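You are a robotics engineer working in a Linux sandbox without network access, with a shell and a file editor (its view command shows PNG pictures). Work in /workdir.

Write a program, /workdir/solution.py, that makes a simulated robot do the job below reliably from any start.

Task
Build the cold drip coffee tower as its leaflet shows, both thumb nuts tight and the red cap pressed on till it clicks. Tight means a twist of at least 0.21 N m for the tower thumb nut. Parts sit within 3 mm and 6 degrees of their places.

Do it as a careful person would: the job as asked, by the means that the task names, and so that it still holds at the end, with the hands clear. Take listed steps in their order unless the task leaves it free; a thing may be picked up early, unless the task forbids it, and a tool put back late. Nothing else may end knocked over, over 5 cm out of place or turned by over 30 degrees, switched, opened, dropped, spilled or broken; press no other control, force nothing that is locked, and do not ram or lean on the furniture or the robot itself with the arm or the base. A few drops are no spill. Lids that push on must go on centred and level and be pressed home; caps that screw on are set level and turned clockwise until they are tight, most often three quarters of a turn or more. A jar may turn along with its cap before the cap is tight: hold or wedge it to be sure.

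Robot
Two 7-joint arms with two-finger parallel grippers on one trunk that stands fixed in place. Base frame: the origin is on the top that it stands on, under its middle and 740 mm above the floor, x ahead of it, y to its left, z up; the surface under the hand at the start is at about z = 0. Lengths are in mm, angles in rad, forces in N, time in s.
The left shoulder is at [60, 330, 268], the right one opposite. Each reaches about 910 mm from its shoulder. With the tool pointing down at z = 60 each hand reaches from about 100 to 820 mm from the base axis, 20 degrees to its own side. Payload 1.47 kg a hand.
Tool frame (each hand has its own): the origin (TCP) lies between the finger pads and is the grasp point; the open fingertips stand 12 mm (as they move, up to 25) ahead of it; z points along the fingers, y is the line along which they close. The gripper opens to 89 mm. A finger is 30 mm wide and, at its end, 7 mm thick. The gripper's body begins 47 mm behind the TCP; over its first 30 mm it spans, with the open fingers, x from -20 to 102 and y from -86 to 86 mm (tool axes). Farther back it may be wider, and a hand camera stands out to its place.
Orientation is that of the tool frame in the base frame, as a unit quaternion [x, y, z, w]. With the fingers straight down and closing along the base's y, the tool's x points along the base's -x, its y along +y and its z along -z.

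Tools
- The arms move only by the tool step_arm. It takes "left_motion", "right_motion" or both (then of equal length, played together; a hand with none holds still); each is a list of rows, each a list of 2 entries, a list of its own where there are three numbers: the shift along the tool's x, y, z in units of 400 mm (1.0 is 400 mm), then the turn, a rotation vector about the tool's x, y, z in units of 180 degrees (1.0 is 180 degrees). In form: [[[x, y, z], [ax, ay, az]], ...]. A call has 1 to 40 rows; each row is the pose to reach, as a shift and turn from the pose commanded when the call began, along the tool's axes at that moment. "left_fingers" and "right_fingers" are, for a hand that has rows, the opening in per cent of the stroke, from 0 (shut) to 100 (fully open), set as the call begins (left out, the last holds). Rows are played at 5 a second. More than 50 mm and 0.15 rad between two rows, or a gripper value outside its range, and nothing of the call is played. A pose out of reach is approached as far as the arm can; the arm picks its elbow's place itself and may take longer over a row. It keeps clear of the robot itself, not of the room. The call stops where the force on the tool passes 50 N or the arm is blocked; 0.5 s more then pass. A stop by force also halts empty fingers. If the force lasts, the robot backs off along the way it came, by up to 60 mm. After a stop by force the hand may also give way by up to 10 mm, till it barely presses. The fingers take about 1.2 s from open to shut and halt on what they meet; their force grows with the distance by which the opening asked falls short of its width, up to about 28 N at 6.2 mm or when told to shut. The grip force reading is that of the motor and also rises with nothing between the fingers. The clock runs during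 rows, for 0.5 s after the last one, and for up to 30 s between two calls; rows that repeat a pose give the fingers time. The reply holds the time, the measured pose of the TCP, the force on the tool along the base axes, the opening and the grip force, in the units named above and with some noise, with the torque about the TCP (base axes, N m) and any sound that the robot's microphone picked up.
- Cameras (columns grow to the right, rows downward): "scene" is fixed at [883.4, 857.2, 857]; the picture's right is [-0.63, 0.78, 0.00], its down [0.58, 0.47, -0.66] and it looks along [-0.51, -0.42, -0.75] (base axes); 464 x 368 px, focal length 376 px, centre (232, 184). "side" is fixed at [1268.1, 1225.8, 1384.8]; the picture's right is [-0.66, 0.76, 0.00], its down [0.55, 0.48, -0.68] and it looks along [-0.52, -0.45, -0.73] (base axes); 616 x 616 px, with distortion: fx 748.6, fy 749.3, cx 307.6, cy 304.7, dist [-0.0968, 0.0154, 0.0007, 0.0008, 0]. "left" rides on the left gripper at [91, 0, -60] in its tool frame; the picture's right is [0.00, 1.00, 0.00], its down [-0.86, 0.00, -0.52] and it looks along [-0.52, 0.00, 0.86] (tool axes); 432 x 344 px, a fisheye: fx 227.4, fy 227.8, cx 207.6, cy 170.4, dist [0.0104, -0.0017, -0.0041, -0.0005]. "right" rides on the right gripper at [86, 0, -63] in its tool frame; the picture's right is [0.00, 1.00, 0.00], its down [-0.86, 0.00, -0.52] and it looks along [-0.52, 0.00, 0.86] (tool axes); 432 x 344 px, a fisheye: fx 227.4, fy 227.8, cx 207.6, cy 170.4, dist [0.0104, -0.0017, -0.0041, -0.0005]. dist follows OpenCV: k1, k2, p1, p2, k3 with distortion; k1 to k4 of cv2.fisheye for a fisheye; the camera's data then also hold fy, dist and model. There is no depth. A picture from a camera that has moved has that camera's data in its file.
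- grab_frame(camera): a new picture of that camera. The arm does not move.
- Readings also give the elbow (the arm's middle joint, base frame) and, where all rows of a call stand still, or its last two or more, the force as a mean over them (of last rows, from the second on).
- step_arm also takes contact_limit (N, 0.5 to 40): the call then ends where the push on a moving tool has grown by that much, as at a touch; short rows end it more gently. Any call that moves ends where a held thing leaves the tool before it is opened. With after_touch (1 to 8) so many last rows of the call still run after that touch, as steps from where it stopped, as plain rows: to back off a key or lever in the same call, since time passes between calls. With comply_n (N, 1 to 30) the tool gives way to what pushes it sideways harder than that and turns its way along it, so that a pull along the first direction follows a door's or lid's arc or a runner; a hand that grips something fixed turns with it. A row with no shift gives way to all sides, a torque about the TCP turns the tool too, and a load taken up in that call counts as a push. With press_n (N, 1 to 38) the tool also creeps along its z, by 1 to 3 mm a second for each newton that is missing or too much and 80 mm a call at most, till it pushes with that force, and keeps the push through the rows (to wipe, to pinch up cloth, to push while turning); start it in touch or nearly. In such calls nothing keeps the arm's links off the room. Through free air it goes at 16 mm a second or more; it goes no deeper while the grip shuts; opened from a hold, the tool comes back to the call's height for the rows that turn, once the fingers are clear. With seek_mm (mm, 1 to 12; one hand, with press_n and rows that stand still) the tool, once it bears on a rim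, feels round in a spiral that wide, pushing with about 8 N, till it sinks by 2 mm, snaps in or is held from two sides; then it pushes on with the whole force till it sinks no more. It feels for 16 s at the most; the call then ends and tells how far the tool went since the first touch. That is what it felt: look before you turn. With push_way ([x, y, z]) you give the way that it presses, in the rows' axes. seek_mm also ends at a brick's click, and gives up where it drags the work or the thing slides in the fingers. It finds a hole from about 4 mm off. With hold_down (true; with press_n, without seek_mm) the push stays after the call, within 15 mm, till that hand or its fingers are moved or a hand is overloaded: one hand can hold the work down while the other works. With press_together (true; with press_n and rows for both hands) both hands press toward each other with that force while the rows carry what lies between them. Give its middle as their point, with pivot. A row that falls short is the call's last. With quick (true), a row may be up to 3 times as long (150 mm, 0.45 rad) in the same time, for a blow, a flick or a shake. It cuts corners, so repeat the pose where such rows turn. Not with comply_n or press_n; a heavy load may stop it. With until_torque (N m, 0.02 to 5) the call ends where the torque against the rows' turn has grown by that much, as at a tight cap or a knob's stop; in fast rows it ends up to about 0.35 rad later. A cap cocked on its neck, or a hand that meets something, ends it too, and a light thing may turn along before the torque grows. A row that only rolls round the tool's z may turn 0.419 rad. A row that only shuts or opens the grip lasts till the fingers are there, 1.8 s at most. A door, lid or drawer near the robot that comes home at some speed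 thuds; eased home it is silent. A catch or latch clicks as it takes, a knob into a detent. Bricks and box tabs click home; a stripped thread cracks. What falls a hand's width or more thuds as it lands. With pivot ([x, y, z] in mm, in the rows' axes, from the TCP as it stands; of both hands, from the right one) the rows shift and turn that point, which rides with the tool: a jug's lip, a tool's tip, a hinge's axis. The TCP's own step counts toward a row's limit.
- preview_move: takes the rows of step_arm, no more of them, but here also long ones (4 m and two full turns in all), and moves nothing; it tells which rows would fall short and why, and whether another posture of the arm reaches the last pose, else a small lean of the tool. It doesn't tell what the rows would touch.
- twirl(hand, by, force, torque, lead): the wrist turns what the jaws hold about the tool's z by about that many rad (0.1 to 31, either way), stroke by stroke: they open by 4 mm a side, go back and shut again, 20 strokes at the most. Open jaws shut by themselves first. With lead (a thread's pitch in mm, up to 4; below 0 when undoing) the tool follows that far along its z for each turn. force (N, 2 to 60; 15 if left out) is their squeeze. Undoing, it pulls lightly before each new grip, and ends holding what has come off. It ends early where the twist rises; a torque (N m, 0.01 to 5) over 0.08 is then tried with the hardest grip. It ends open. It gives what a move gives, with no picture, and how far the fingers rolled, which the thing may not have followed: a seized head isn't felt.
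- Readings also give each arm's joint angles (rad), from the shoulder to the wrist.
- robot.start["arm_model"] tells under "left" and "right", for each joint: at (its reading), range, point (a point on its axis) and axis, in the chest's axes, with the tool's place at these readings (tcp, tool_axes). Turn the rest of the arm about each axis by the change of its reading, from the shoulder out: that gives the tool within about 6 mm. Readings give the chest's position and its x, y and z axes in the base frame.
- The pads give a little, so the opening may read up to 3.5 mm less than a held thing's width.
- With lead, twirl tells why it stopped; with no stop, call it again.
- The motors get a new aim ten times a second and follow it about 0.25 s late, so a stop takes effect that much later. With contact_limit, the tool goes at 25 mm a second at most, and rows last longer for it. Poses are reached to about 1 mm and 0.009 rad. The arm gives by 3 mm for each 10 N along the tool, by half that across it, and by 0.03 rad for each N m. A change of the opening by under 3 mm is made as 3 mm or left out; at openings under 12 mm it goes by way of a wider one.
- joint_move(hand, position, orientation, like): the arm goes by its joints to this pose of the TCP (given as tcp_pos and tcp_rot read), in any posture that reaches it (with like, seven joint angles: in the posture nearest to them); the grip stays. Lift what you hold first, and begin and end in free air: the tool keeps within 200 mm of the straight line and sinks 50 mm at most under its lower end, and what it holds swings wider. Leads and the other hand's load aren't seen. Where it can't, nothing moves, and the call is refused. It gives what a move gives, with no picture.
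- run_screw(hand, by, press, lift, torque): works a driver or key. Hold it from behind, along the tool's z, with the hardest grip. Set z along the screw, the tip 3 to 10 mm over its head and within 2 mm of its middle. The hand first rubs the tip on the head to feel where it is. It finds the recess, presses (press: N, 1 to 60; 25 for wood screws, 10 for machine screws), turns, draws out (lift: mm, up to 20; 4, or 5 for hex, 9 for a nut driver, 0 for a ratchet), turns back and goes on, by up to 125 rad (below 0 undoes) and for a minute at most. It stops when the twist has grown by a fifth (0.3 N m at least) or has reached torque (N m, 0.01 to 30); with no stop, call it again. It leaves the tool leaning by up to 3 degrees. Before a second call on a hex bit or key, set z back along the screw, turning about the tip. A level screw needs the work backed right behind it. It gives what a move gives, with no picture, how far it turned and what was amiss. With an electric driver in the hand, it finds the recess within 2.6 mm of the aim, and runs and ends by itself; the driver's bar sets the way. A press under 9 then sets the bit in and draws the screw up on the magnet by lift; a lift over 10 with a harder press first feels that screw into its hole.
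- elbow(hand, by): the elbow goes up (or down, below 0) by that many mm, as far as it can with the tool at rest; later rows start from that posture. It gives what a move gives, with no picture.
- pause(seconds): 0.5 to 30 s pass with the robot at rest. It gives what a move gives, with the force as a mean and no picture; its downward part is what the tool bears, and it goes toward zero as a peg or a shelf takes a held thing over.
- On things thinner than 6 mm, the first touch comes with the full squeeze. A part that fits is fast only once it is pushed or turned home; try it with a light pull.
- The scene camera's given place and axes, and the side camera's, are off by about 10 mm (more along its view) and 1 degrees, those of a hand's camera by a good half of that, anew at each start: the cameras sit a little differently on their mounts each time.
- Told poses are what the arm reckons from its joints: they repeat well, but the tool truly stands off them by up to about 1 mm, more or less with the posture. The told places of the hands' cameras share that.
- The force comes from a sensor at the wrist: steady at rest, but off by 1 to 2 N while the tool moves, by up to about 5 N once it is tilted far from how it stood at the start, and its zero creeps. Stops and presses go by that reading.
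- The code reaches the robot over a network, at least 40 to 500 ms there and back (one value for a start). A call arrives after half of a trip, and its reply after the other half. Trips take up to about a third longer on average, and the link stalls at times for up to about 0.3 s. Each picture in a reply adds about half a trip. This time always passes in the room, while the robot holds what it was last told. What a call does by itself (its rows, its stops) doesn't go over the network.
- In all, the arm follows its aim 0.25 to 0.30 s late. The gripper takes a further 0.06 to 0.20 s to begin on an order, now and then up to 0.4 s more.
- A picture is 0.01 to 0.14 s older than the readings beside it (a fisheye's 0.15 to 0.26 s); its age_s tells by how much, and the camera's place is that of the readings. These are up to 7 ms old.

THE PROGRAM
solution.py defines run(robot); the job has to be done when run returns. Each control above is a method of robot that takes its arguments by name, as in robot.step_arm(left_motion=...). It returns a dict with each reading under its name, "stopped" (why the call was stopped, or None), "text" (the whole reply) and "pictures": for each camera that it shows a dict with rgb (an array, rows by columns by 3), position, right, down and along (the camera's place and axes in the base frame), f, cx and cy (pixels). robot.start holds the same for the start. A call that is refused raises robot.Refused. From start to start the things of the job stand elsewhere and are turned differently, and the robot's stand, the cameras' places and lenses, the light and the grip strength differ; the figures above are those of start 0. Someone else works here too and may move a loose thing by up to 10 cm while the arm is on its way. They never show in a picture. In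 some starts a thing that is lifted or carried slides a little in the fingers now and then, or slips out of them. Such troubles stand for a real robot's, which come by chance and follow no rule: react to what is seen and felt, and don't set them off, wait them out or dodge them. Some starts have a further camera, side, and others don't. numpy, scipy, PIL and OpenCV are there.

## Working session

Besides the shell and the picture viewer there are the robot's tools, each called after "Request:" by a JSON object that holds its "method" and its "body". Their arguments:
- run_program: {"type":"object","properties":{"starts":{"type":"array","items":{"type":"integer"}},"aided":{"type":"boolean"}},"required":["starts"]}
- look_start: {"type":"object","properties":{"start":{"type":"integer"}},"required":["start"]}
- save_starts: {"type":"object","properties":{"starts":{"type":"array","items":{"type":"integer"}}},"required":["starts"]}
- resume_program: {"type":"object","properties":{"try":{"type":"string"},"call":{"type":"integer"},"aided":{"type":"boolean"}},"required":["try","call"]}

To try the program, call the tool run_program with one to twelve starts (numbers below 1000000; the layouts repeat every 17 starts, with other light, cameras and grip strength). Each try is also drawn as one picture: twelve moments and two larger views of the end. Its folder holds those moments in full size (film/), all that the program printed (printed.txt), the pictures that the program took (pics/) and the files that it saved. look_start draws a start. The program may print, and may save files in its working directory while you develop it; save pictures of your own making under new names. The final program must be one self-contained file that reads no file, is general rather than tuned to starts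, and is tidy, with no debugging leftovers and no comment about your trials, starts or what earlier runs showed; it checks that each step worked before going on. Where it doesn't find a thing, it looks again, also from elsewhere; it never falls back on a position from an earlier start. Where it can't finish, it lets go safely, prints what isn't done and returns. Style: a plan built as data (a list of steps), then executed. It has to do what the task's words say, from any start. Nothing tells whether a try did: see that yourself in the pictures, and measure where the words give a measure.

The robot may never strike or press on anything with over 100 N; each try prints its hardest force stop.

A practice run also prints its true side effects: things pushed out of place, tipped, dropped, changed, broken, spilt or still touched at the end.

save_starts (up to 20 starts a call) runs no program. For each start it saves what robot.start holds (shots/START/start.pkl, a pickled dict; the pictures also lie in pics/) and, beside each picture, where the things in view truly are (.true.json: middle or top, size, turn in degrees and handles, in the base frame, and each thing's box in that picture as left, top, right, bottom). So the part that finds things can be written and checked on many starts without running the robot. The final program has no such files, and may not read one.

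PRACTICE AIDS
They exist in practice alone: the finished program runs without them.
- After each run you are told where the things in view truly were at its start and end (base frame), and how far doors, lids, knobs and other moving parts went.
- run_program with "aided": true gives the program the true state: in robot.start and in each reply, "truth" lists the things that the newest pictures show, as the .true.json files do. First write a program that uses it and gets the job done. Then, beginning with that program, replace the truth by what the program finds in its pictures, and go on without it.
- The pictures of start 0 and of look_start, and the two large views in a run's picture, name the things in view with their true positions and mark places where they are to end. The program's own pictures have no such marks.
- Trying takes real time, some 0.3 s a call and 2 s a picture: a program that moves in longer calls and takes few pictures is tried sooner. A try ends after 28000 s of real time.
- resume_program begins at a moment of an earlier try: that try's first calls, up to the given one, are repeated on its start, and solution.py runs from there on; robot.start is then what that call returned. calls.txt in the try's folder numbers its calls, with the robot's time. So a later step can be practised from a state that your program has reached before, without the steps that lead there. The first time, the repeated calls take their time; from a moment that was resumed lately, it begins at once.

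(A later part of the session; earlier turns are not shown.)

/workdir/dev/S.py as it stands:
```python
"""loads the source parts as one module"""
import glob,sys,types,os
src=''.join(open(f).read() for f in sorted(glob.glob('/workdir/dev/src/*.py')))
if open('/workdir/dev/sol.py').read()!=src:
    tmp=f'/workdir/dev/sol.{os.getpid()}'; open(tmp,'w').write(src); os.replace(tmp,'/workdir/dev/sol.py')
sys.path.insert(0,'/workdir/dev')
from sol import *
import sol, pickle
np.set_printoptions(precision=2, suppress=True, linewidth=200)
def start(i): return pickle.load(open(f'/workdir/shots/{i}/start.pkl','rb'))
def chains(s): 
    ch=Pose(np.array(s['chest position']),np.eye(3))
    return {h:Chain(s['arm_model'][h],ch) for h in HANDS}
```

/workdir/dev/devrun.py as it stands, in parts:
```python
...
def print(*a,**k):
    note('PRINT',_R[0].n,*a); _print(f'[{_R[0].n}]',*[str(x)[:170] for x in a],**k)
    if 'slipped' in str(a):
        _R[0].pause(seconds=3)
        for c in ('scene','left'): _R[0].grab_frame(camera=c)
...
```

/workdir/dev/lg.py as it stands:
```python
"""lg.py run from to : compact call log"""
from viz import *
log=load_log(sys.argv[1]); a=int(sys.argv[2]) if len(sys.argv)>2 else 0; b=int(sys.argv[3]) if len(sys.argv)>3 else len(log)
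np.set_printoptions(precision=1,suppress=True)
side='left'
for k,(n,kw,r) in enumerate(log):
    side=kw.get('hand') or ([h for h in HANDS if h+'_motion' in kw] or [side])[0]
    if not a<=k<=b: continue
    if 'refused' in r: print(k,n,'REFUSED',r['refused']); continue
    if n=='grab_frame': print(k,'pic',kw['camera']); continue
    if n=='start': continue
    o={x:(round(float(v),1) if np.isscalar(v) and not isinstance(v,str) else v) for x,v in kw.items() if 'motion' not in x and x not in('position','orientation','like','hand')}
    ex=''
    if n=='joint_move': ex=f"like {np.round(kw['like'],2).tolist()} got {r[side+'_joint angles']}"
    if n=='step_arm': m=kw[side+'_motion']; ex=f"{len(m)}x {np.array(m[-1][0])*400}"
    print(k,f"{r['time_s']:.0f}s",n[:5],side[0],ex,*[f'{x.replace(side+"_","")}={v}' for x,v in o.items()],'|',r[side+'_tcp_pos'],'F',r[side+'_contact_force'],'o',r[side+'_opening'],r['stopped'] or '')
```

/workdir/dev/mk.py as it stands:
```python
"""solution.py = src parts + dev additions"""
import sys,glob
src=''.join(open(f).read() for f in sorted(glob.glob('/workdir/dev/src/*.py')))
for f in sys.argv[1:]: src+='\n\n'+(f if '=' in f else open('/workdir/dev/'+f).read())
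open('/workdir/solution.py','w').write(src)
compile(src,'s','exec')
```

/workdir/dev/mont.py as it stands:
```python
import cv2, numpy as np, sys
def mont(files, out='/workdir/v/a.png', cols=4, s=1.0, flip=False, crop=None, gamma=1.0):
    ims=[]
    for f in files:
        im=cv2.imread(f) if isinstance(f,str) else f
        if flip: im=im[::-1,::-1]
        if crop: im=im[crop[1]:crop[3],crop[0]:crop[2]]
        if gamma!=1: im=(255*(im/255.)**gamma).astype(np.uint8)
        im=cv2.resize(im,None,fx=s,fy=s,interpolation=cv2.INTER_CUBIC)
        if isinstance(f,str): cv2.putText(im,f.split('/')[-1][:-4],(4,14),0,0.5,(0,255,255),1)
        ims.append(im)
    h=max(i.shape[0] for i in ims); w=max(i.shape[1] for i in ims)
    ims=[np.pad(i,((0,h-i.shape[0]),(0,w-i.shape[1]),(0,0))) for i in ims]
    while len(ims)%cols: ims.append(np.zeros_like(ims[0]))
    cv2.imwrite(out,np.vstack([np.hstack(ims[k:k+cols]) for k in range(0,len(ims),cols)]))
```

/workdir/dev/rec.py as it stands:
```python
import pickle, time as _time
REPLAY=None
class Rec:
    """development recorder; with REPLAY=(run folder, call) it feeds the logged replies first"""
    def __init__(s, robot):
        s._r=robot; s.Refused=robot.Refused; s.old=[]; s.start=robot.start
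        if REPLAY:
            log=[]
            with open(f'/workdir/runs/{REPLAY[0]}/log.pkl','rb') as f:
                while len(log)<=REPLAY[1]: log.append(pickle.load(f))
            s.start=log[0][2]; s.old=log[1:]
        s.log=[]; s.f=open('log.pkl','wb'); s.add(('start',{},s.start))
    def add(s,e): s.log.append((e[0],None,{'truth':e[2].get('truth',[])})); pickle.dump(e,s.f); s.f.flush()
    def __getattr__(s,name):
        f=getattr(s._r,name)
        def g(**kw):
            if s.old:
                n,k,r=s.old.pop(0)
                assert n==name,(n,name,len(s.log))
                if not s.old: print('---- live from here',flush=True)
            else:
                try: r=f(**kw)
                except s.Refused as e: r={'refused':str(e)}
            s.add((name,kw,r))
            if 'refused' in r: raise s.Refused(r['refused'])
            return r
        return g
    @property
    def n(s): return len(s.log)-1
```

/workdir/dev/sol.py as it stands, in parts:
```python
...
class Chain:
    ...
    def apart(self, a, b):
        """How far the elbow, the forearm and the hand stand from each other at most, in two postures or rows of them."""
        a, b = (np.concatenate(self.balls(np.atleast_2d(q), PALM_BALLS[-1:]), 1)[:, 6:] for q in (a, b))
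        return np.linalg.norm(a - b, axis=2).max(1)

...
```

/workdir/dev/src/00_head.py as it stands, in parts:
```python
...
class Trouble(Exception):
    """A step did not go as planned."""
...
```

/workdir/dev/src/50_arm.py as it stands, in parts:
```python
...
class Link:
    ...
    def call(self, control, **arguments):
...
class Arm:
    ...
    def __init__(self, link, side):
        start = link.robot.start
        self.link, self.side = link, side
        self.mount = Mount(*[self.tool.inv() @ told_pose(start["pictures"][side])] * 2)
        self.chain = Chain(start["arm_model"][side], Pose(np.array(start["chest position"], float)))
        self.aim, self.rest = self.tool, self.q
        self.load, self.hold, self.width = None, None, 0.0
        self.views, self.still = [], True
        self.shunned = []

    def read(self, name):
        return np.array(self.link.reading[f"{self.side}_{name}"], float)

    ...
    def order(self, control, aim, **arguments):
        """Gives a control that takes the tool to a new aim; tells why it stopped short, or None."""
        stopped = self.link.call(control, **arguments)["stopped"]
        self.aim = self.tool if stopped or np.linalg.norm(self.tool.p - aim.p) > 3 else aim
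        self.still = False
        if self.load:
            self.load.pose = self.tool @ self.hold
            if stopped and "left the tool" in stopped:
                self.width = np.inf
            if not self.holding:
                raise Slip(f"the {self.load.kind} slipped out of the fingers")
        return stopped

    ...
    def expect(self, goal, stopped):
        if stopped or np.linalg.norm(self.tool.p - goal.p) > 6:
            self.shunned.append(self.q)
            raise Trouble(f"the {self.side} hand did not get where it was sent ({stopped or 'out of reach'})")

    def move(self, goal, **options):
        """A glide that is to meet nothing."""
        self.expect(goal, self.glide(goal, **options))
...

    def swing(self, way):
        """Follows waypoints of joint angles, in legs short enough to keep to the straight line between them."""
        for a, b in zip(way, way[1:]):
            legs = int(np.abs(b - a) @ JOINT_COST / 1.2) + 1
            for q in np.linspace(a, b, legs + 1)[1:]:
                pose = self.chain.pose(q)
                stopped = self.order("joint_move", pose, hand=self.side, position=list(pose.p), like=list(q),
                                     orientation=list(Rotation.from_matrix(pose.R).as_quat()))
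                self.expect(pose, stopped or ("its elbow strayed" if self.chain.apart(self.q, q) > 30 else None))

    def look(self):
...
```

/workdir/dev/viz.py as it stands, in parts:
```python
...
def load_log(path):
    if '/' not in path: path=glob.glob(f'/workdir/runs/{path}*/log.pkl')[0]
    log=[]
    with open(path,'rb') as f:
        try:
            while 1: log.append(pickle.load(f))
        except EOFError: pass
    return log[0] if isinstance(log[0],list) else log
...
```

```bash
cd /workdir/dev; python lg.py 020_start122 | grep -n -i "block\|leant\|force" | head; python - <<'E'
from viz import *
log=load_log('020_start122')
for k,(n,kw,r) in enumerate(log):
    l=[x for x in r if 'leant' in x]
    if l: print(k,n,l,r[l[0]],r['stopped'],r['left_joint angles'],r['left_elbow'], len(kw.get('left_motion',[])),r.get('stops so far'))
E
```

```text
51:51 108s joint l like [-0.5, -1.57, 0.5, 2.57, 0.33, 1.2, -1.03] got [-0.232, -1.248, 0.436, 2.545, 0.216, 1.283, -0.752] | [313.9, 253.6, 376.5] F [0.4, 0.1, -0.6] o 56.7 stopped (left hand): the arm was blocked (forearm on something outside); the commanded pose is now the measured one
57:57 118s step_ l 11x [-0.1  0.  16. ] contact_limit=4.0 | [299.5, 49.8, 47.3] F [0.4, -0.1, 0.3] o 56.7 stopped in row 10 (left hand): the force on the tool changed by as much as was asked; the commanded pose now lies on the row's line, as far along as the tool got
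73:73 144s joint l like [-0.54, -1.58, 0.52, 2.56, 0.34, 1.19, -1.08] got [-0.169, -1.194, 0.468, 2.564, 0.206, 1.096, -0.927] | [344.6, 229.2, 387.0] F [0.6, 0.3, -1.1] o 56.7 stopped (left hand): the arm was blocked (forearm on something outside); the commanded pose is now the measured one
79:79 154s step_ l 11x [-0.1  0.1 16. ] contact_limit=4.0 | [299.9, 49.6, 47.4] F [-0.1, -0.1, 0.1] o 56.7 stopped in row 10 (left hand): the force on the tool changed by as much as was asked; the commanded pose now lies on the row's line, as far along as the tool got
95:95 178s joint l like [-0.54, -1.57, 0.52, 2.56, 0.34, 1.19, -1.08] got [-0.134, -1.185, 0.447, 2.562, 0.15, 1.091, -0.88] | [344.0, 233.7, 391.4] F [0.4, 0.1, -0.6] o 56.7 stopped (left hand): the arm was blocked (forearm on something outside); the commanded pose is now the measured one
101:101 189s step_ l 11x [-0.1 -0.  16. ] contact_limit=4.0 | [299.9, 49.9, 47.6] F [-0.1, -0.5, 0.2] o 56.7 stopped in row 10 (left hand): the force on the tool changed by as much as was asked; the commanded pose now lies on the row's line, as far along as the tool got
117:117 215s joint l like [-0.54, -1.57, 0.52, 2.56, 0.34, 1.19, -1.08] got [-0.178, -1.206, 0.468, 2.562, 0.18, 1.096, -0.899] | [344.4, 235.9, 392.3] F [0.6, 0.3, -1.1] o 56.7 stopped (left hand): the arm was blocked (forearm on something outside); the commanded pose is now the measured one
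123:123 226s step_ l 11x [-0.1 -0.  16. ] contact_limit=4.0 | [300.1, 49.8, 47.2] F [0.0, -0.2, 0.5] o 56.7 stopped in row 10 (left hand): the force on the tool changed by as much as was asked; the commanded pose now lies on the row's line, as far along as the tool got
139:139 251s joint l like [-0.53, -1.58, 0.52, 2.56, 0.34, 1.19, -1.08] got [-0.138, -1.187, 0.443, 2.562, 0.168, 1.091, -0.897] | [343.9, 232.5, 391.6] F [0.6, 0.2, -1.0] o 56.7 stopped (left hand): the arm was blocked (forearm on something outside); the commanded pose is now the measured one
140:140 254s joint l like [0.18, -0.73, 0.4, 2.53, 0.15, 1.0, -0.85] got [-0.129, -1.173, 0.442, 2.562, 0.168, 1.087, -0.895] | [345.4, 229.9, 389.1] F [0.4, -0.1, -0.8] o 56.7 stopped (left hand): the arm was blocked; the commanded pose is now the measured one
51 joint_move ['the left forearm leant on something, up to 40 N']  stopped (left hand): the arm was blocked (forearm on something outside); the commanded pose is now the measured one [-0.232, -1.248, 0.436, 2.545, 0.216, 1.283, -0.752] [-191.1, 247.9, 405.9] 0 1
73 joint_move ['the left forearm leant on something, up to 54 N']  stopped (left hand): the arm was blocked (forearm on something outside); the commanded pose is now the measured one [-0.169, -1.194, 0.468, 2.564, 0.206, 1.096, -0.927] [-188.0, 264.0, 419.0] 0 2
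95 joint_move ['the left forearm leant on something, up to 56 N']  stopped (left hand): the arm was blocked (forearm on something outside); the commanded pose is now the measured one [-0.134, -1.185, 0.447, 2.562, 0.15, 1.091, -0.88] [-188.1, 273.0, 422.0] 0 3
96 joint_move ['the left forearm leant on something, up to 7 N']  None [0.199, -0.721, 0.387, 2.524, 0.119, 1.004, -0.831] [-97.0, 341.9, 519.9] 0 3
117 joint_move ['the left forearm leant on something, up to 138 N']  stopped (left hand): the arm was blocked (forearm on something outside); the commanded pose is now the measured one [-0.178, -1.206, 0.468, 2.562, 0.18, 1.096, -0.899] [-188.9, 261.3, 416.1] 0 4
139 joint_move ['the left forearm leant on something, up to 57 N']  stopped (left hand): the arm was blocked (forearm on something outside); the commanded pose is now the measured one [-0.138, -1.187, 0.443, 2.562, 0.168, 1.091, -0.897] [-187.9, 272.9, 421.9] 0 5
140 joint_move ['the left forearm leant on something, up to 29 N']  stopped (left hand): the arm was blocked; the commanded pose is now the measured one [-0.129, -1.173, 0.442, 2.562, 0.168, 1.087, -0.895] [-187.0, 275.1, 425.0] 0 6
```

```bash
cd /workdir/dev; python - <<'E'
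p='src/50_arm.py'; s=open(p).read()
s=s.replace('''        stopped = self.link.call(control, **arguments)["stopped"]
        self.aim =''','''        self.before = self.q
        stopped = self.link.call(control, **arguments)["stopped"]
        self.aim =''')
s=s.replace("self.aim, self.rest = self.tool, self.q","self.aim, self.rest, self.before = self.tool, self.q, self.q")
s=s.replace('''            self.shunned.append(self.q)
            raise Trouble(''','''            self.shunned.append(self.q)
            if "blocked" in (stopped or ""):
                back = self.before - self.q
                self.take_posture(self.q + back * 0.2 / max(np.abs(back).max(), 0.2))
            raise Trouble(''')
s=s.replace('''                pose = self.chain.pose(q)
                stopped = self.order("joint_move", pose, hand=self.side, position=list(pose.p), like=list(q),
                                     orientation=list(Rotation.from_matrix(pose.R).as_quat()))
                self.expect(pose, stopped or ("its elbow strayed" if self.chain.apart(self.q, q) > 30 else None))
''','''                stopped = self.take_posture(q)
                self.expect(self.chain.pose(q), stopped or ("its elbow strayed" if self.chain.apart(self.q, q) > 30 else None))
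''')
s=s.replace('''    def swing(self, way):''','''    def take_posture(self, q):
        pose = self.chain.pose(q)
        return self.order("joint_move", pose, hand=self.side, position=list(pose.p), like=list(q),
                          orientation=list(Rotation.from_matrix(pose.R).as_quat()))

    def swing(self, way):''')
open(p,'w').write(s)
E
python fake.py 13; python mk.py rec.py devrun.py; cp -r src old/src_023
```

```text
13 None [406. 297.] car:L she:L cup:L sie:L spr:L sle:L sle:L she:L nut:L tig nut:L tig jar:fLs2f val:L lid:L cap:L pre | sim 825s 263 calls odd 0 cpu 24s
```

Request:
{"method": "run_program", "body": {"starts": [136,138,139,142,143,144,146,149,150,152], "aided": true}}

```text
start 136: the program ran to its end; ended at 1298 s after 520 calls; force stops 0; side effects: none; picture: runs/023_start136/film.png
truly, at the start (base frame, mm): drip tower base middle [332.0, 394.0, 106.0], turned 113.0 degrees; amber carafe middle [526.0, 121.0, 33.0], turned -77.0 degrees; tower shelf middle [122.0, 128.0, 6.0], turned -68.0 degrees; white filter cup middle [356.0, 179.0, 27.0], turned -52.0 degrees; stemmed sieve middle [410.0, 70.0, 32.0], turned 134.0 degrees; black drip spreader middle [474.0, -14.0, 8.0], turned 166.0 degrees; brass post sleeve middle [485.0, 339.0, 33.0], turned -158.0 degrees; brass post sleeve middle [469.0, 421.0, 33.0], turned 81.0 degrees; tower shelf middle [307.0, 728.0, 6.0], turned -123.0 degrees; clear water jar middle [475.0, 244.0, 34.0], turned 179.0 degrees; drip valve middle [487.0, 467.0, 44.0], turned 81.0 degrees; wooden jar lid middle [425.0, 577.0, 8.0], turned -65.0 degrees; tower thumb nut middle [207.0, 318.0, 8.0], turned 106.0 degrees; tower thumb nut middle [554.0, 407.0, 8.0],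 turned 29.0 degrees; red valve cap middle [453.0, 715.0, 8.0], turned 127.0 degrees
truly, at the end (base frame, mm): drip tower base middle [328.0, 398.0, 106.0], turned 114.0 degrees; amber carafe middle [327.0, 398.0, 53.0], turned -37.0 degrees; tower shelf middle [327.0, 397.0, 190.0], turned -67.0 degrees; white filter cup middle [328.0, 398.0, 119.0], turned -13.0 degrees; stemmed sieve middle [328.0, 398.0, 128.0], turned -172.0 degrees; black drip spreader middle [328.0, 397.0, 147.0], turned -140.0 degrees; brass post sleeve middle [299.0, 462.0, 151.0], turned -135.0 degrees; brass post sleeve middle [356.0, 333.0, 151.0], turned 78.0 degrees; tower shelf middle [328.0, 398.0, 112.0], turned -66.0 degrees; clear water jar middle [329.0, 398.0, 212.0], turned -157.0 degrees; drip valve middle [330.0, 398.0, 226.0], turned 75.0 degrees; wooden jar lid middle [330.0, 398.0, 248.0], turned -93.0 degrees; tower thumb nut middle [356.0, 334.0, 203.0], turned 88.0 degrees; tower thumb nut middle [299.0, 462.0, 203.0], turned 30.0 degrees; red valve cap middle [330.0, 398.0, 270.0], turned 90.0 degrees; cold drip tower leaflet middle [162.0, 687.0, 133.0], turned 73.0 degrees
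[310] tighten the nut on the other post: the left hand did not get where it was sent (stopped in row 3 (left hand): the arm was blocked (upper arm on something outside); the co
[323] tighten the nut on the other post: the left hand did not get where it was sent (stopped in row 3 (left hand): the arm was blocked (upper arm on something outside); the co
[336] tighten the nut on the other post: the left hand did not get where it was sent (stopped in row 3 (left hand): the arm was blocked (upper arm on something outside); the co
[456] press the cap: the left hand did not get where it was sent (out of reach)
[468] press the cap: the left hand did not get where it was sent (out of reach)
[480] press the cap: the left hand did not get where it was sent (out of reach)
[492] press the cap: the left hand did not get where it was sent (out of reach)
[504] press the cap: the left hand did not get where it was sent (out of reach)
[516] press the cap: the left hand did not get where it was sent (out of reach)
[516] GAVE UP press the cap gave up after 6 tries
[520] The tower is built.

start 138: the program ran to its end; ended at 1180 s after 604 calls; force stops 0; side effects: none; picture: runs/023_start138/film.png
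truly, at the start (base frame, mm): drip tower base middle [302.0, 313.0, 106.0], turned 92.0 degrees; amber carafe middle [469.0, 355.0, 33.0], turned 87.0 degrees; tower shelf middle [509.0, 41.0, 6.0], turned 87.0 degrees; white filter cup middle [471.0, 232.0, 27.0], turned -121.0 degrees; stemmed sieve middle [169.0, 302.0, 32.0], turned 168.0 degrees; black drip spreader middle [386.0, -53.0, 8.0], turned -170.0 degrees; brass post sleeve middle [202.0, 219.0, 33.0], turned 166.0 degrees; brass post sleeve middle [206.0, 405.0, 33.0], turned -25.0 degrees; tower shelf middle [285.0, 566.0, 6.0], turned 175.0 degrees; clear water jar middle [435.0, 517.0, 34.0], turned 140.0 degrees; drip valve middle [537.0, 316.0, 44.0], turned 130.0 degrees; wooden jar lid middle [504.0, 778.0, 8.0], turned -63.0 degrees; tower thumb nut middle [413.0, 64.0, 8.0], turned -153.0 degrees; tower thumb nut middle [297.0, 706.0, 8.0], turned -56.0 degrees; red valve cap middle [373.0, 704.0, 8.0], turned -156.0 degrees; cold drip tower leaflet middle [36.0, 652.0, 133.0], turned 100.0 degrees
truly, at the end (base frame, mm): drip tower base middle [303.0, 318.0, 106.0], turned 95.0 degrees; amber carafe middle [302.0, 319.0, 53.0], turned 107.0 degrees; tower shelf middle [303.0, 318.0, 190.0], turned 95.0 degrees; white filter cup middle [304.0, 319.0, 119.0], turned -116.0 degrees; stemmed sieve middle [305.0, 320.0, 128.0], turned -151.0 degrees; black drip spreader middle [305.0, 319.0, 148.0], turned -149.0 degrees; brass post sleeve middle [297.0, 389.0, 151.0], turned -137.0 degrees; brass post sleeve middle [309.0, 249.0, 151.0], turned -47.0 degrees; tower shelf middle [303.0, 319.0, 112.0], turned 95.0 degrees; clear water jar middle [305.0, 319.0, 212.0], turned 146.0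 degrees; drip valve middle [306.0, 319.0, 226.0], turned 104.0 degrees; wooden jar lid middle [306.0, 319.0, 248.0], turned -94.0 degrees; tower thumb nut middle [309.0, 249.0, 209.0], turned 140.0 degrees; tower thumb nut middle [297.0, 388.0, 203.0], turned -142.0 degrees; red valve cap middle [306.0, 319.0, 270.0], turned -175.0 degrees; cold drip tower leaflet middle [188.0, 686.0, 133.0], turned 110.0 degrees
[94] set the cup: the cup is not where it was
[310] tighten the nut on one post: the left hand did not get where it was sent (stopped in row 2 (left hand): the arm was blocked (upper arm on something outside); the commande
[321] tighten the nut on one post: the left hand did not get where it was sent (stopped in row 4 (left hand): the arm was blocked (upper arm on something outside); the commande
[324] tighten the nut on one post: the left hand did not get where it was sent (stopped (left hand): the arm was blocked (upper arm on something outside); the commanded pose is
[336] tighten the nut on one post: the left hand did not get where it was sent (stopped in row 2 (left hand): the arm was blocked (upper arm on something outside); the commande
[339] tighten the nut on one post: the left hand did not get where it was sent (stopped (left hand): the arm was blocked (upper arm on something outside); the commanded pose is
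[341] tighten the nut on one post: the left hand did not get where it was sent (stopped (left hand): the arm was blocked (upper arm on something outside); the commanded pose is
[341] GAVE UP tighten the nut on one post gave up after 6 tries
[389] tighten the nut on the other post: the left hand did not get where it was sent (stopped in row 3 (left hand): the arm was blocked (forearm on something outside); the comm
[540] press the cap: the left hand did not get where it was sent (out of reach)
[552] press the cap: the left hand did not get where it was sent (out of reach)
[564] press the cap: the left hand did not get where it was sent (out of reach)
[576] press the cap: the left hand did not get where it was sent (out of reach)
[588] press the cap: the left hand did not get where it was sent (out of reach)
[600] press the cap: the left hand did not get where it was sent (out of reach)
[600] GAVE UP press the cap gave up after 6 tries
[604] The tower is built.

start 139: the simulator could not run this start; take another

start 142: the program ran to its end; ended at 2011 s after 798 calls; force stops 0; side effects: ct sieve on the floor; picture: runs/023_start142/film.png
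truly, at the start (base frame, mm): drip tower base middle [267.0, 394.0, 106.0], turned -9.0 degrees; amber carafe middle [379.0, 143.0, 33.0], turned 176.0 degrees; tower shelf middle [88.0, 187.0, 6.0], turned 146.0 degrees; white filter cup middle [521.0, 60.0, 27.0], turned 17.0 degrees; stemmed sieve middle [417.0, 272.0, 32.0], turned 159.0 degrees; black drip spreader middle [279.0, 180.0, 8.0], turned -4.0 degrees; brass post sleeve middle [341.0, 258.0, 33.0], turned 20.0 degrees; brass post sleeve middle [454.0, 568.0, 33.0], turned -66.0 degrees; tower shelf middle [312.0, 564.0, 6.0], turned -154.0 degrees; clear water jar middle [287.0, 707.0, 34.0], turned -104.0 degrees; drip valve middle [396.0, 752.0, 44.0], turned -170.0 degrees; wooden jar lid middle [473.0, 697.0, 8.0], turned -81.0 degrees; tower thumb nut middle [387.0, 69.0, 8.0], turned 102.0 degrees; tower thumb nut middle [439.0, 393.0, 8.0], turned -140.0 degrees; red valve cap middle [522.0, 419.0, 8.0], turned -32.0 degrees; cold drip tower leaflet middle [-43.0, 617.0, 133.0], turned 102.0 degrees
truly, at the end (base frame, mm): drip tower base middle [270.0, 395.0, 106.0], turned -8.0 degrees; amber carafe middle [269.0, 394.0, 53.0], turned -132.0 degrees; tower shelf middle [270.0, 395.0, 190.0], turned -8.0 degrees; white filter cup middle [270.0, 395.0, 119.0], turned 52.0 degrees; stemmed sieve middle [1332.0, 80.0, -727.0], turned 178.0 degrees; black drip spreader middle [270.0, 395.0, 147.0], turned 63.0 degrees; brass post sleeve middle [339.0, 385.0, 151.0], turned 45.0 degrees; brass post sleeve middle [200.0, 405.0, 151.0], turned 92.0 degrees; tower shelf middle [270.0, 396.0, 112.0], turned -9.0 degrees; clear water jar middle [271.0, 396.0, 212.0], turned -98.0 degrees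; drip valve middle [271.0, 396.0, 226.0], turned -164.0 degrees; wooden jar lid middle [272.0, 397.0, 248.0], turned -71.0 degrees; tower thumb nut middle [201.0, 405.0, 203.0], turned -146.0 degrees; tower thumb nut middle [339.0, 385.0, 203.0], turned -128.0 degrees; red valve cap middle [271.0, 396.0, 270.0], turned 5.0 degrees
[99] set the cup: the left hand did not get where it was sent (its elbow strayed)
[114] set the cup: there is no free way for the cup
[175] set the sieve: the sieve slipped out of the fingers
[282] GAVE UP set the sieve the sieve is nowhere to be seen
[467] set the nut on the other post: the nut slipped out of the fingers
[734] press the cap: the left hand did not get where it was sent (out of reach)
[746] press the cap: the left hand did not get where it was sent (out of reach)
[758] press the cap: the left hand did not get where it was sent (out of reach)
[770] press the cap: the left hand did not get where it was sent (out of reach)
[782] press the cap: the left hand did not get where it was sent (out of reach)
[794] press the cap: the left hand did not get where it was sent (out of reach)
[794] GAVE UP press the cap gave up after 6 tries
[798] The tower is built.

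start 143: the program ran to its end; ended at 3003 s after 711 calls; force stops 0; side effects: none; picture: runs/023_start143/film.png
truly, at the start (base frame, mm): drip tower base middle [532.0, 228.0, 106.0], turned 123.0 degrees; amber carafe middle [174.0, 261.0, 33.0], turned -62.0 degrees; tower shelf middle [-17.0, 169.0, 6.0], turned 36.0 degrees; white filter cup middle [272.0, -91.0, 27.0], turned 53.0 degrees; stemmed sieve middle [299.0, 17.0, 32.0], turned 105.0 degrees; black drip spreader middle [133.0, 158.0, 8.0], turned -49.0 degrees; brass post sleeve middle [199.0, 27.0, 33.0], turned 10.0 degrees; brass post sleeve middle [635.0, 315.0, 33.0], turned -99.0 degrees; tower shelf middle [557.0, 484.0, 6.0], turned -137.0 degrees; clear water jar middle [357.0, 350.0, 34.0], turned 0.0 degrees; drip valve middle [444.0, 382.0, 44.0], turned -104.0 degrees; wooden jar lid middle [461.0, 108.0, 8.0], turned -41.0 degrees; tower thumb nut middle [311.0, 127.0, 8.0], turned 46.0 degrees; tower thumb nut middle [221.0, 82.0, 8.0], turned -8.0 degrees; red valve cap middle [693.0, 390.0, 8.0], turned -23.0 degrees; cold drip tower leaflet middle [326.0, 602.0, 133.0], turned 53.0 degrees
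truly, at the end (base frame, mm): drip tower base middle [530.0, 243.0, 106.0], turned 130.0 degrees; amber carafe middle [530.0, 244.0, 53.0], turned -113.0 degrees; tower shelf middle [531.0, 243.0, 190.0], turned -51.0 degrees; white filter cup middle [531.0, 242.0, 119.0], turned 108.0 degrees; stemmed sieve middle [530.0, 241.0, 128.0], turned 144.0 degrees; black drip spreader middle [530.0, 241.0, 148.0], turned -39.0 degrees; brass post sleeve middle [486.0, 297.0, 151.0], turned 77.0 degrees; brass post sleeve middle [575.0, 189.0, 151.0], turned -118.0 degrees; tower shelf middle [530.0, 243.0, 112.0], turned 130.0 degrees; clear water jar middle [299.0, 50.0, 34.0], turned -61.0 degrees; drip valve middle [444.0, 382.0, 44.0], turned -104.0 degrees; wooden jar lid middle [461.0, 108.0, 8.0], turned -41.0 degrees; tower thumb nut middle [575.0, 189.0, 203.0], turned 61.0 degrees; tower thumb nut middle [523.0, 272.0, 203.0], turned 18.0 degrees; red valve cap middle [693.0, 390.0, 8.0], turned -23.0 degrees; cold drip tower leaflet middle [326.0, 602.0, 133.0], turned 53.0 degrees
[166] set the sleeve on one post: the left hand did not get where it was sent (its elbow strayed)
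[394] tighten the nut on the other post: the nut does not get tight
[426] tighten the nut on the other post: the nut does not get tight
[458] tighten the nut on the other post: the nut does not get tight
[490] tighten the nut on the other post: the nut does not get tight
[522] tighten the nut on the other post: the nut does not get tight
[554] tighten the nut on the other post: the nut does not get tight
[554] GAVE UP tighten the nut on the other post gave up after 6 tries
[572] set the jar: the left hand did not get where it was sent (out of reach)
[595] set the jar: the left hand did not get where it was sent (out of reach)
[620] set the jar: the left hand did not get where it was sent (out of reach)
[649] set the jar: the left hand did not get where it was sent (out of reach)
[674] set the jar: the left hand did not get where it was sent (out of reach)
[699] set the jar: the left hand did not get where it was sent (out of reach)
[699] GAVE UP set the jar gave up after 6 tries
[711] The tower is built.

start 144: the program ran to its end; ended at 1295 s after 585 calls; force stops 0; side effects: none; picture: runs/023_start144/film.png
truly, at the start (base frame, mm): drip tower base middle [285.0, 299.0, 106.0], turned 43.0 degrees; amber carafe middle [149.0, 140.0, 33.0], turned -170.0 degrees; tower shelf middle [398.0, -65.0, 6.0], turned 18.0 degrees; white filter cup middle [397.0, 106.0, 27.0], turned -143.0 degrees; stemmed sieve middle [468.0, 313.0, 32.0], turned 139.0 degrees; black drip spreader middle [545.0, 120.0, 8.0], turned -37.0 degrees; brass post sleeve middle [262.0, 93.0, 33.0], turned 178.0 degrees; brass post sleeve middle [467.0, 461.0, 33.0], turned 32.0 degrees; tower shelf middle [339.0, 512.0, 6.0], turned -33.0 degrees; clear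 water jar middle [527.0, 599.0, 34.0], turned 63.0 degrees; drip valve middle [405.0, 786.0, 44.0], turned 29.0 degrees; wooden jar lid middle [541.0, 447.0, 8.0], turned -125.0 degrees; tower thumb nut middle [213.0, 479.0, 8.0], turned -22.0 degrees; tower thumb nut middle [332.0, 714.0, 8.0], turned -101.0 degrees; red valve cap middle [466.0, 397.0, 8.0], turned 78.0 degrees; cold drip tower leaflet middle [43.0, 670.0, 133.0], turned 96.0 degrees
truly, at the end (base frame, mm): drip tower base middle [288.0, 305.0, 106.0], turned 45.0 degrees; amber carafe middle [288.0, 304.0, 53.0], turned -139.0 degrees; tower shelf middle [288.0, 305.0, 190.0], turned 45.0 degrees; white filter cup middle [289.0, 303.0, 119.0], turned -157.0 degrees; stemmed sieve middle [289.0, 302.0, 128.0], turned 96.0 degrees; black drip spreader middle [289.0, 303.0, 147.0], turned -51.0 degrees; brass post sleeve middle [238.0, 255.0, 151.0], turned -167.0 degrees; brass post sleeve middle [336.0, 355.0, 151.0], turned 6.0 degrees; tower shelf middle [288.0, 304.0, 112.0], turned -135.0 degrees; clear water jar middle [288.0, 304.0, 212.0], turned -26.0 degrees; drip valve middle [289.0, 304.0, 226.0], turned -165.0 degrees; wooden jar lid middle [289.0, 304.0, 248.0], turned 88.0 degrees; tower thumb nut middle [238.0, 255.0, 203.0], turned -35.0 degrees; tower thumb nut middle [337.0, 354.0, 203.0], turned -160.0 degrees; red valve cap middle [289.0, 304.0, 270.0], turned 49.0 degrees; cold drip tower leaflet middle [45.0, 692.0, 133.0], turned 86.0 degrees
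[347] tighten the nut on the other post: the left hand did not get where it was sent (stopped in row 2 (left hand): the arm was blocked (upper arm on something outside); the co
[361] tighten the nut on the other post: the left hand did not get where it was sent (stopped in row 5 (left hand): the arm was blocked (upper arm on something outside); the co
[380] tighten the nut on the other post: the left hand did not get where it was sent (stopped in row 2 (left hand): the arm was blocked (upper arm on something outside); the co
[520] press the cap: the left hand did not get where it was sent (out of reach)
[532] press the cap: the left hand did not get where it was sent (out of reach)
[544] press the cap: the left hand did not get where it was sent (out of reach)
[556] press the cap: the left hand did not get where it was sent (out of reach)
[568] press the cap: the left hand did not get where it was sent (out of reach)
[580] press the cap: the left hand did not get where it was sent (out of reach)
[580] GAVE UP press the cap gave up after 6 tries
[585] The tower is built.

start 146: the program ran to its end; ended at 1344 s after 616 calls; force stops 0; side effects: none; picture: runs/023_start146/film.png
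truly, at the start (base frame, mm): drip tower base middle [195.0, 2.0, 106.0], turned 174.0 degrees; amber carafe middle [319.0, -176.0, 33.0], turned -22.0 degrees; tower shelf middle [-49.0, -188.0, 6.0], turned 44.0 degrees; white filter cup middle [357.0, -84.0, 27.0], turned 5.0 degrees; stemmed sieve middle [241.0, -383.0, 32.0], turned 81.0 degrees; black drip spreader middle [394.0, -309.0, 8.0], turned 79.0 degrees; brass post sleeve middle [371.0, 96.0, 33.0], turned -48.0 degrees; brass post sleeve middle [322.0, 339.0, 33.0], turned 74.0 degrees; tower shelf middle [168.0, 255.0, 6.0], turned 90.0 degrees; clear water jar middle [296.0, 180.0, 34.0], turned -146.0 degrees; drip valve middle [348.0, -2.0, 44.0], turned -144.0 degrees; wooden jar lid middle [213.0, 438.0, 8.0], turned -172.0 degrees; tower thumb nut middle [179.0, -101.0, 8.0], turned 164.0 degrees; tower thumb nut middle [422.0, 210.0, 8.0], turned 112.0 degrees; red valve cap middle [356.0, 423.0, 8.0], turned 171.0 degrees
truly, at the end (base frame, mm): drip tower base middle [195.0, 3.0, 106.0], turned 174.0 degrees; amber carafe middle [195.0, 2.0, 53.0], turned -41.0 degrees; tower shelf middle [196.0, 3.0, 190.0], turned -5.0 degrees; white filter cup middle [196.0, 2.0, 119.0], turned 29.0 degrees; black drip spreader middle [196.0, 2.0, 147.0], turned 149.0 degrees; brass post sleeve middle [265.0, -4.0, 151.0], turned -58.0 degrees; brass post sleeve middle [126.0, 10.0, 151.0], turned 2.0 degrees; tower shelf middle [195.0, 2.0, 112.0], turned 174.0 degrees; clear water jar middle [197.0, 4.0, 212.0], turned -136.0 degrees; drip valve middle [197.0, 5.0, 226.0], turned -119.0 degrees; wooden jar lid middle [197.0, 6.0, 248.0], turned 68.0 degrees; tower thumb nut middle [126.0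, 9.0, 203.0], turned -114.0 degrees; tower thumb nut middle [265.0, -4.0, 203.0], turned 64.0 degrees; red valve cap middle [197.0, 5.0, 270.0], turned 91.0 degrees
[275] set the shelf: there is no free way for the shelf
[328] set the nut on one post: the nut slipped out of the fingers
[551] press the cap: the right hand did not get where it was sent (out of reach)
[563] press the cap: the right hand did not get where it was sent (out of reach)
[575] press the cap: the right hand did not get where it was sent (out of reach)
[587] press the cap: the right hand did not get where it was sent (out of reach)
[599] press the cap: the right hand did not get where it was sent (out of reach)
[611] press the cap: the right hand did not get where it was sent (out of reach)
[611] GAVE UP press the cap gave up after 6 tries
[616] The tower is built.

start 149: the program ran to its end; ended at 1442 s after 580 calls; force stops 0; side effects: none; picture: runs/023_start149/film.png
truly, at the start (base frame, mm): drip tower base middle [406.0, 297.0, 106.0], turned -90.0 degrees; amber carafe middle [394.0, -118.0, 33.0], turned 157.0 degrees; tower shelf middle [195.0, 49.0, 6.0], turned -116.0 degrees; white filter cup middle [476.0, 131.0, 27.0], turned 8.0 degrees; stemmed sieve middle [340.0, -36.0, 32.0], turned 46.0 degrees; black drip spreader middle [466.0, -5.0, 8.0], turned -61.0 degrees; brass post sleeve middle [288.0, 254.0, 33.0], turned 56.0 degrees; brass post sleeve middle [404.0, 558.0, 33.0], turned 24.0 degrees; tower shelf middle [285.0, 672.0, 6.0], turned -112.0 degrees; clear water jar middle [222.0, 339.0, 34.0], turned -114.0 degrees; drip valve middle [506.0, 464.0, 44.0], turned -89.0 degrees; wooden jar lid middle [289.0, 496.0, 8.0], turned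 -56.0 degrees; tower thumb nut middle [506.0, 283.0, 8.0], turned -123.0 degrees; tower thumb nut middle [466.0, 613.0, 8.0], turned 132.0 degrees; red valve cap middle [441.0, 691.0, 8.0], turned -74.0 degrees
truly, at the end (base frame, mm): drip tower base middle [401.0, 296.0, 106.0], turned -92.0 degrees; amber carafe middle [402.0, 296.0, 53.0], turned -159.0 degrees; tower shelf middle [402.0, 297.0, 112.0], turned -92.0 degrees; white filter cup middle [402.0, 297.0, 119.0], turned 36.0 degrees; stemmed sieve middle [401.0, 298.0, 128.0], turned 87.0 degrees; black drip spreader middle [401.0, 297.0, 147.0], turned -32.0 degrees; brass post sleeve middle [399.0, 227.0, 151.0], turned 82.0 degrees; brass post sleeve middle [403.0, 366.0, 151.0], turned -9.0 degrees; tower shelf middle [402.0, 297.0, 190.0], turned -91.0 degrees; clear water jar middle [403.0, 296.0, 212.0], turned -115.0 degrees; drip valve middle [404.0, 296.0, 226.0], turned -106.0 degrees; wooden jar lid middle [404.0, 296.0, 248.0], turned -104.0 degrees; tower thumb nut middle [400.0, 226.0, 203.0], turned -75.0 degrees; tower thumb nut middle [403.0, 366.0, 203.0], turned 105.0 degrees; red valve cap middle [404.0, 296.0, 270.0], turned -121.0 degrees; cold drip tower leaflet middle [41.0, 661.0, 133.0], turned 90.0 degrees
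[137] set the spreader: the fingers shut to 0 mm on the spreader
[141] set the spreader: the spreader is not where it was
[516] press the cap: the left hand did not get where it was sent (out of reach)
[528] press the cap: the left hand did not get where it was sent (out of reach)
[540] press the cap: the left hand did not get where it was sent (out of reach)
[552] press the cap: the left hand did not get where it was sent (out of reach)
[564] press the cap: the left hand did not get where it was sent (out of reach)
[576] press the cap: the left hand did not get where it was sent (out of reach)
[576] GAVE UP press the cap gave up after 6 tries
[580] The tower is built.

start 150: the program ran to its end; ended at 1509 s after 581 calls; force stops 0; side effects: none; picture: runs/023_start150/film.png
truly, at the start (base frame, mm): drip tower base middle [286.0, 296.0, 106.0], turned 17.0 degrees; amber carafe middle [479.0, 339.0, 33.0], turned -106.0 degrees; tower shelf middle [257.0, 147.0, 6.0], turned -7.0 degrees; white filter cup middle [410.0, 98.0, 27.0], turned 175.0 degrees; stemmed sieve middle [321.0, -18.0, 32.0], turned -93.0 degrees; black drip spreader middle [350.0, -139.0, 8.0], turned 124.0 degrees; brass post sleeve middle [472.0, 595.0, 33.0], turned 78.0 degrees; brass post sleeve middle [358.0, 711.0, 33.0], turned -62.0 degrees; tower shelf middle [211.0, 601.0, 6.0], turned 88.0 degrees; clear water jar middle [514.0, 213.0, 34.0], turned -66.0 degrees; drip valve middle [281.0, 464.0, 44.0], turned 55.0 degrees; wooden jar lid middle [393.0, 631.0, 8.0], turned 138.0 degrees; tower thumb nut middle [205.0, 9.0, 8.0], turned 17.0 degrees; tower thumb nut middle [521.0, 518.0, 8.0], turned -125.0 degrees; red valve cap middle [440.0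, 442.0, 8.0], turned -27.0 degrees
truly, at the end (base frame, mm): drip tower base middle [289.0, 302.0, 106.0], turned 20.0 degrees; amber carafe middle [289.0, 303.0, 53.0], turned -117.0 degrees; tower shelf middle [290.0, 302.0, 112.0], turned 20.0 degrees; white filter cup middle [290.0, 302.0, 119.0], turned -149.0 degrees; stemmed sieve middle [291.0, 301.0, 128.0], turned -73.0 degrees; black drip spreader middle [291.0, 302.0, 147.0], turned -55.0 degrees; brass post sleeve middle [223.0, 278.0, 151.0], turned 132.0 degrees; brass post sleeve middle [355.0, 326.0, 151.0], turned -122.0 degrees; tower shelf middle [290.0, 302.0, 190.0], turned 20.0 degrees; clear water jar middle [289.0, 302.0, 212.0], turned -91.0 degrees; drip valve middle [290.0, 302.0, 226.0], turned 45.0 degrees; wooden jar lid middle [290.0, 302.0, 248.0], turned -158.0 degrees; tower thumb nut middle [224.0, 278.0, 203.0], turned 74.0 degrees; tower thumb nut middle [355.0, 326.0, 203.0], turned -166.0 degrees; red valve cap middle [290.0, 302.0, 270.0], turned -94.0 degrees; cold drip tower leaflet middle [34.0, 703.0, 133.0], turned 88.0 degrees
[42] set the carafe: the carafe is not where it was
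[331] set the nut on the other post: the nut slipped out of the fingers
[524] press the cap: the left hand did not get where it was sent (out of reach)
[536] press the cap: the left hand did not get where it was sent (out of reach)
[548] press the cap: the left hand did not get where it was sent (out of reach)
[560] press the cap: the left hand did not get where it was sent (out of reach)
[562] press the cap: the left hand did not get where it was sent (its elbow strayed)
[573] press the cap: the left hand did not get where it was sent (out of reach)
[573] GAVE UP press the cap gave up after 6 tries
[581] The tower is built.

start 152: the program ran to its end; ended at 1598 s after 614 calls; force stops 0; side effects: none; picture: runs/023_start152/film.png
truly, at the start (base frame, mm): drip tower base middle [244.0, 301.0, 106.0], turned -80.0 degrees; amber carafe middle [494.0, 345.0, 33.0], turned -90.0 degrees; tower shelf middle [218.0, 19.0, 6.0], turned -110.0 degrees; white filter cup middle [425.0, 207.0, 27.0], turned 38.0 degrees; stemmed sieve middle [455.0, 100.0, 32.0], turned -122.0 degrees; black drip spreader middle [346.0, 99.0, 8.0], turned 26.0 degrees; brass post sleeve middle [540.0, 68.0, 33.0], turned 136.0 degrees; brass post sleeve middle [505.0, 545.0, 33.0], turned 56.0 degrees; tower shelf middle [346.0, 713.0, 6.0], turned 130.0 degrees; clear water jar middle [413.0, 545.0, 34.0], turned 94.0 degrees; drip valve middle [322.0, 515.0, 44.0], turned 117.0 degrees; wooden jar lid middle [415.0, 309.0, 8.0], turned -168.0 degrees; tower thumb nut middle [513.0, 265.0, 8.0], turned 77.0 degrees; tower thumb nut middle [387.0, 427.0, 8.0], turned -83.0 degrees; red valve cap middle [522.0, 433.0, 8.0], turned 19.0 degrees
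truly, at the end (base frame, mm): drip tower base middle [244.0, 301.0, 106.0], turned -80.0 degrees; amber carafe middle [245.0, 301.0, 53.0], turned -50.0 degrees; tower shelf middle [244.0, 301.0, 112.0], turned -81.0 degrees; white filter cup middle [244.0, 302.0, 119.0], turned 78.0 degrees; stemmed sieve middle [244.0, 301.0, 128.0], turned -141.0 degrees; black drip spreader middle [245.0, 301.0, 147.0], turned 50.0 degrees; brass post sleeve middle [233.0, 370.0, 151.0], turned 175.0 degrees; brass post sleeve middle [256.0, 232.0, 151.0], turned 17.0 degrees; tower shelf middle [244.0, 302.0, 190.0], turned 99.0 degrees; clear water jar middle [246.0, 302.0, 212.0], turned 163.0 degrees; drip valve middle [247.0, 302.0, 226.0], turned 81.0 degrees; wooden jar lid middle [246.0, 302.0, 248.0], turned -69.0 degrees; tower thumb nut middle [233.0, 370.0, 203.0], turned 103.0 degrees; tower thumb nut middle [256.0, 232.0, 203.0], turned -113.0 degrees; red valve cap middle [247.0, 302.0, 270.0], turned 105.0 degrees; cold drip tower leaflet middle [27.0, 640.0, 133.0], turned 88.0 degrees
[207] set the sleeve on one post: the left hand did not get where it was sent (its elbow strayed)
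[420] set the jar: the left hand did not get where it was sent (its elbow strayed)
[546] press the cap: the left hand did not get where it was sent (out of reach)
[558] press the cap: the left hand did not get where it was sent (out of reach)
[570] press the cap: the left hand did not get where it was sent (out of reach)
[582] press the cap: the left hand did not get where it was sent (out of reach)
[594] press the cap: the left hand did not get where it was sent (out of reach)
[606] press the cap: the left hand did not get where it was sent (out of reach)
[606] GAVE UP press the cap gave up after 6 tries
[614] The tower is built.
```

```bash
cd /workdir/dev; sed -i "s/'o',r\[side+'_opening'\],r\['stopped'\] or '')/'o',r[side+'_opening'],(r['stopped'] or '').replace('the force on the tool changed by as much as was asked','CONTACT').split('; the comm')[0],r.get('heard',''),*[x for x in r if 'leant' in x],np.round(r[side+'_joint angles'],2).tolist() if len(sys.argv)>4 and n!='joint_move' else '')/" lg.py; python lg.py 023_start136 436 470; grep -A30 "set the cap" ../runs/023_start136/notes.txt | cut -c1-150
```

```text
436 1128s pause l  seconds=0.5 | [327.5, 398.1, 314.5] F [0.3, 0.1, 0.6] o 21.7   
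437 pic left
438 1132s step_ l 7x [ 1.1  0.7 12.4] | [328.7, 398.2, 301.8] F [0.4, 0.0, 0.4] o 21.7   
439 pic left
440 1133s step_ l 1x [ 0.1 -0.6  2. ] | [328.9, 398.1, 300.7] F [0.3, 0.1, 0.4] o 21.7   
441 1136s step_ l 8x [ 0.1 -0.  11.2] contact_limit=4.0 | [329.2, 398.5, 290.7] F [-0.3, -0.2, 4.2] o 21.7   
442 1137s step_ l 3x [0. 0. 0.] fingers=34.6 | [329.4, 398.8, 288.8] F [0.0, 0.2, 0.6] o 30.4   
443 1139s step_ l 5x [ -0.2   0.  -25. ] | [329.1, 398.5, 314.0] F [-0.2, -0.1, 0.5] o 30.4   
444 pic left
445 1142s step_ l 1x [ -0.1   0.  -10. ] | [329.0, 398.4, 324.4] F [0.3, 0.3, 0.7] o 30.4   
446 1143s joint l like [-0.54, -0.71, 0.2, 2.35, 0.13, 1.5, 0.02] got [-0.515, -0.714, 0.182, 2.351, 0.117, 1.496, 0.028] | [327.7, 397.8, 327.4] F [-0.1, -0.1, 0.4] o 30.4   
447 1146s step_ l 5x [0. 0. 0.] fingers=0.0 | [327.6, 397.9, 327.3] F [0.0, 0.0, 0.6] o 0.0   
448 1147s step_ l 3x [-0.  0.  3.] | [327.4, 398.0, 324.3] F [0.1, 0.1, 0.9] o 0.0   
449 pic left
450 1149s step_ l 3x [-1.1  0.3 18.7] | [326.1, 397.2, 305.7] F [0.2, 0.0, 0.7] o 0.0   
451 1151s step_ l 12x [ 0.  0. 11.] contact_limit=4.0 | [326.9, 397.6, 304.1] F [-0.3, 0.0, 1.0] o 0.0 stopped in row 7 (left hand): CONTACT  
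452 1154s step_ l 11x [0. 0. 0.] press_n=10.0 | [327.1, 397.8, 303.8] F [-0.1, -0.2, 10.3] o 0.0   
453 1157s step_ l 11x [0. 0. 0.] press_n=20.0 | [328.3, 397.5, 302.6] F [-2.5, -0.3, 19.8] o 0.0  snap 
454 1160s step_ l 11x [0. 0. 0.] press_n=30.0 | [329.1, 398.0, 302.5] F [-4.9, -1.6, 31.8] o 0.0   
455 1163s step_ l 11x [0. 0. 0.] press_n=38.0 | [329.5, 398.1, 302.3] F [-7.6, -2.1, 38.9] o 0.0   
456 1165s step_ l 5x [  0.4  -0.1 -25. ] | [326.5, 397.4, 305.8] F [0.4, 0.0, 0.6] o 0.0   
457 1167s step_ l 1x [  0.  -0. -20.] | [326.7, 398.0, 325.5] F [0.0, 0.1, 0.3] o 0.0   
458 1169s joint l like [-0.54, -0.72, 0.2, 2.35, 0.13, 1.5, 0.8] got [-0.525, -0.714, 0.187, 2.351, 0.122, 1.499, 0.806] | [326.8, 398.1, 327.7] F [0.2, -0.1, 0.3] o 0.0   
459 1170s step_ l 3x [0. 0. 0.] fingers=0.0 | [326.7, 398.1, 327.7] F [0.2, -0.1, 0.3] o 0.0   
460 1172s step_ l 3x [-0. -0.  3.] | [327.0, 398.2, 324.3] F [0.2, 0.1, 0.5] o 0.0   
461 pic left
462 1174s step_ l 3x [-0.7  1.6 19.1] | [328.3, 396.4, 305.1] F [-0.1, 0.2, 0.5] o 0.0   
463 1176s step_ l 12x [ 0.  0. 11.] contact_limit=4.0 | [328.6, 396.7, 303.0] F [0.1, 0.1, 1.2] o 0.0 stopped in row 7 (left hand): CONTACT  
464 1179s step_ l 11x [0. 0. 0.] press_n=10.0 | [328.9, 396.9, 302.9] F [-1.1, -0.4, 9.1] o 0.0   
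465 1182s step_ l 11x [0. 0. 0.] press_n=20.0 | [330.3, 397.4, 302.6] F [-2.4, -1.3, 19.8] o 0.0   
466 1185s step_ l 11x [0. 0. 0.] press_n=30.0 | [330.9, 397.0, 302.7] F [-4.9, -1.8, 29.9] o 0.0   
467 1188s step_ l 11x [0. 0. 0.] press_n=38.0 | [331.4, 397.3, 302.6] F [-7.9, -3.3, 39.1] o 0.0   
468 1190s step_ l 5x [  0.2   0.3 -25. ] | [328.9, 397.0, 305.4] F [0.0, 0.4, 0.4] o 0.0   
469 1192s step_ l 1x [ -0.   -0.1 -20. ] | [328.4, 396.7, 325.3] F [0.2, 0.0, 0.3] o 0.0   
470 1194s joint l like [-0.54, -0.71, 0.2, 2.35, 0.13, 1.5, 1.59] got [-0.539, -0.714, 0.195, 2.349, 0.129, 1.499, 1.587] | [327.3, 397.9, 327.5] F [0.2, -0.1, 0.8] o 0.0   
== 422 1097s set the cap
   427 confirm left err [ 0.3  1.4 -0. ] true z 0.0 tilt 0
   429 confirm left err [ 0.2  0.9 -0.1] true z 0.0 tilt 0
   435 carry left [-0.4 -0.7  0.1  2.4  0.1  1.5  0.1]
   437 follow_tower 0.45
   437 sight_load 0.5 hold [-1.3 -0.  29.1] tilt 0.4 err [-0.7 -0.5 -1.6] true z 287.0 tilt 0
   437 sight place-base [-0.6 -0.1  0. ] base err [ 1.3 -0.4 -0.3] true z 0.0 tilt 0
   439 follow_tower 0.47
   439 sight_load 0.57 hold [-1.3  0.  29.1] tilt 0.4 err [-1.5 -0.5 -1.3] true z 274.0 tilt 0
   439 sight place-base [-0.8  0.3  0. ] base err [ 1.3 -0.3 -0.3] true z 0.0 tilt 0
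   441 lower -1.4 F [-0.3 -0.2  4.2]
   444 follow_tower 0.45
   444 inspect cap 0.6 seen-thought [-0.4 -0.6 -1.1] err [-1.  -0.4 -1.1] true z 263.0 tilt 0
== 444 1139s press the cap
   449 follow_tower 0.47
   449 inspect cap 0.62 seen-thought [-0.6 -0.7 -1.7] err [-1.5 -0.6 -1.8] true z 263.0 tilt 0
PRINT 456 press the cap: the left hand did not get where it was sent (out of reach)
   461 follow_tower 0.63
   461 inspect cap 0.62 seen-thought [ 0.9 -1.  -2.2] err [-0.7 -1.  -1.1] true z 262.0 tilt 0
PRINT 468 press the cap: the left hand did not get where it was sent (out of reach)
   473 follow_tower 0.64
   473 inspect cap 0.62 seen-thought [ 2.5 -0.2 -1.6] err [-0.1 -0.3 -0.5] true z 262.0 tilt 0
PRINT 480 press the cap: the left hand did not get where it was sent (out of reach)
   485 follow_tower 0.63
   485 inspect cap 0.59 seen-thought [ 2.9 -0.3 -2. ] err [ 0.3 -0.6 -0.9] true z 262.0 tilt 0
PRINT 492 press the cap: the left hand did not get where it was sent (out of reach)
   497 follow_tower 0.58
   497 inspect cap 0.63 seen-thought [ 0.5  0.5 -3.5] err [-1.8  0.9 -2.4] true z 262.0 tilt 0
PRINT 504 press the cap: the left hand did not get where it was sent (out of reach)
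   509 follow_tower 0.64
   509 inspect cap 0.6 seen-thought [ 1.8  1.2 -2.7] err [-0.7  0.8 -1.6] true z 262.0 tilt 0
```

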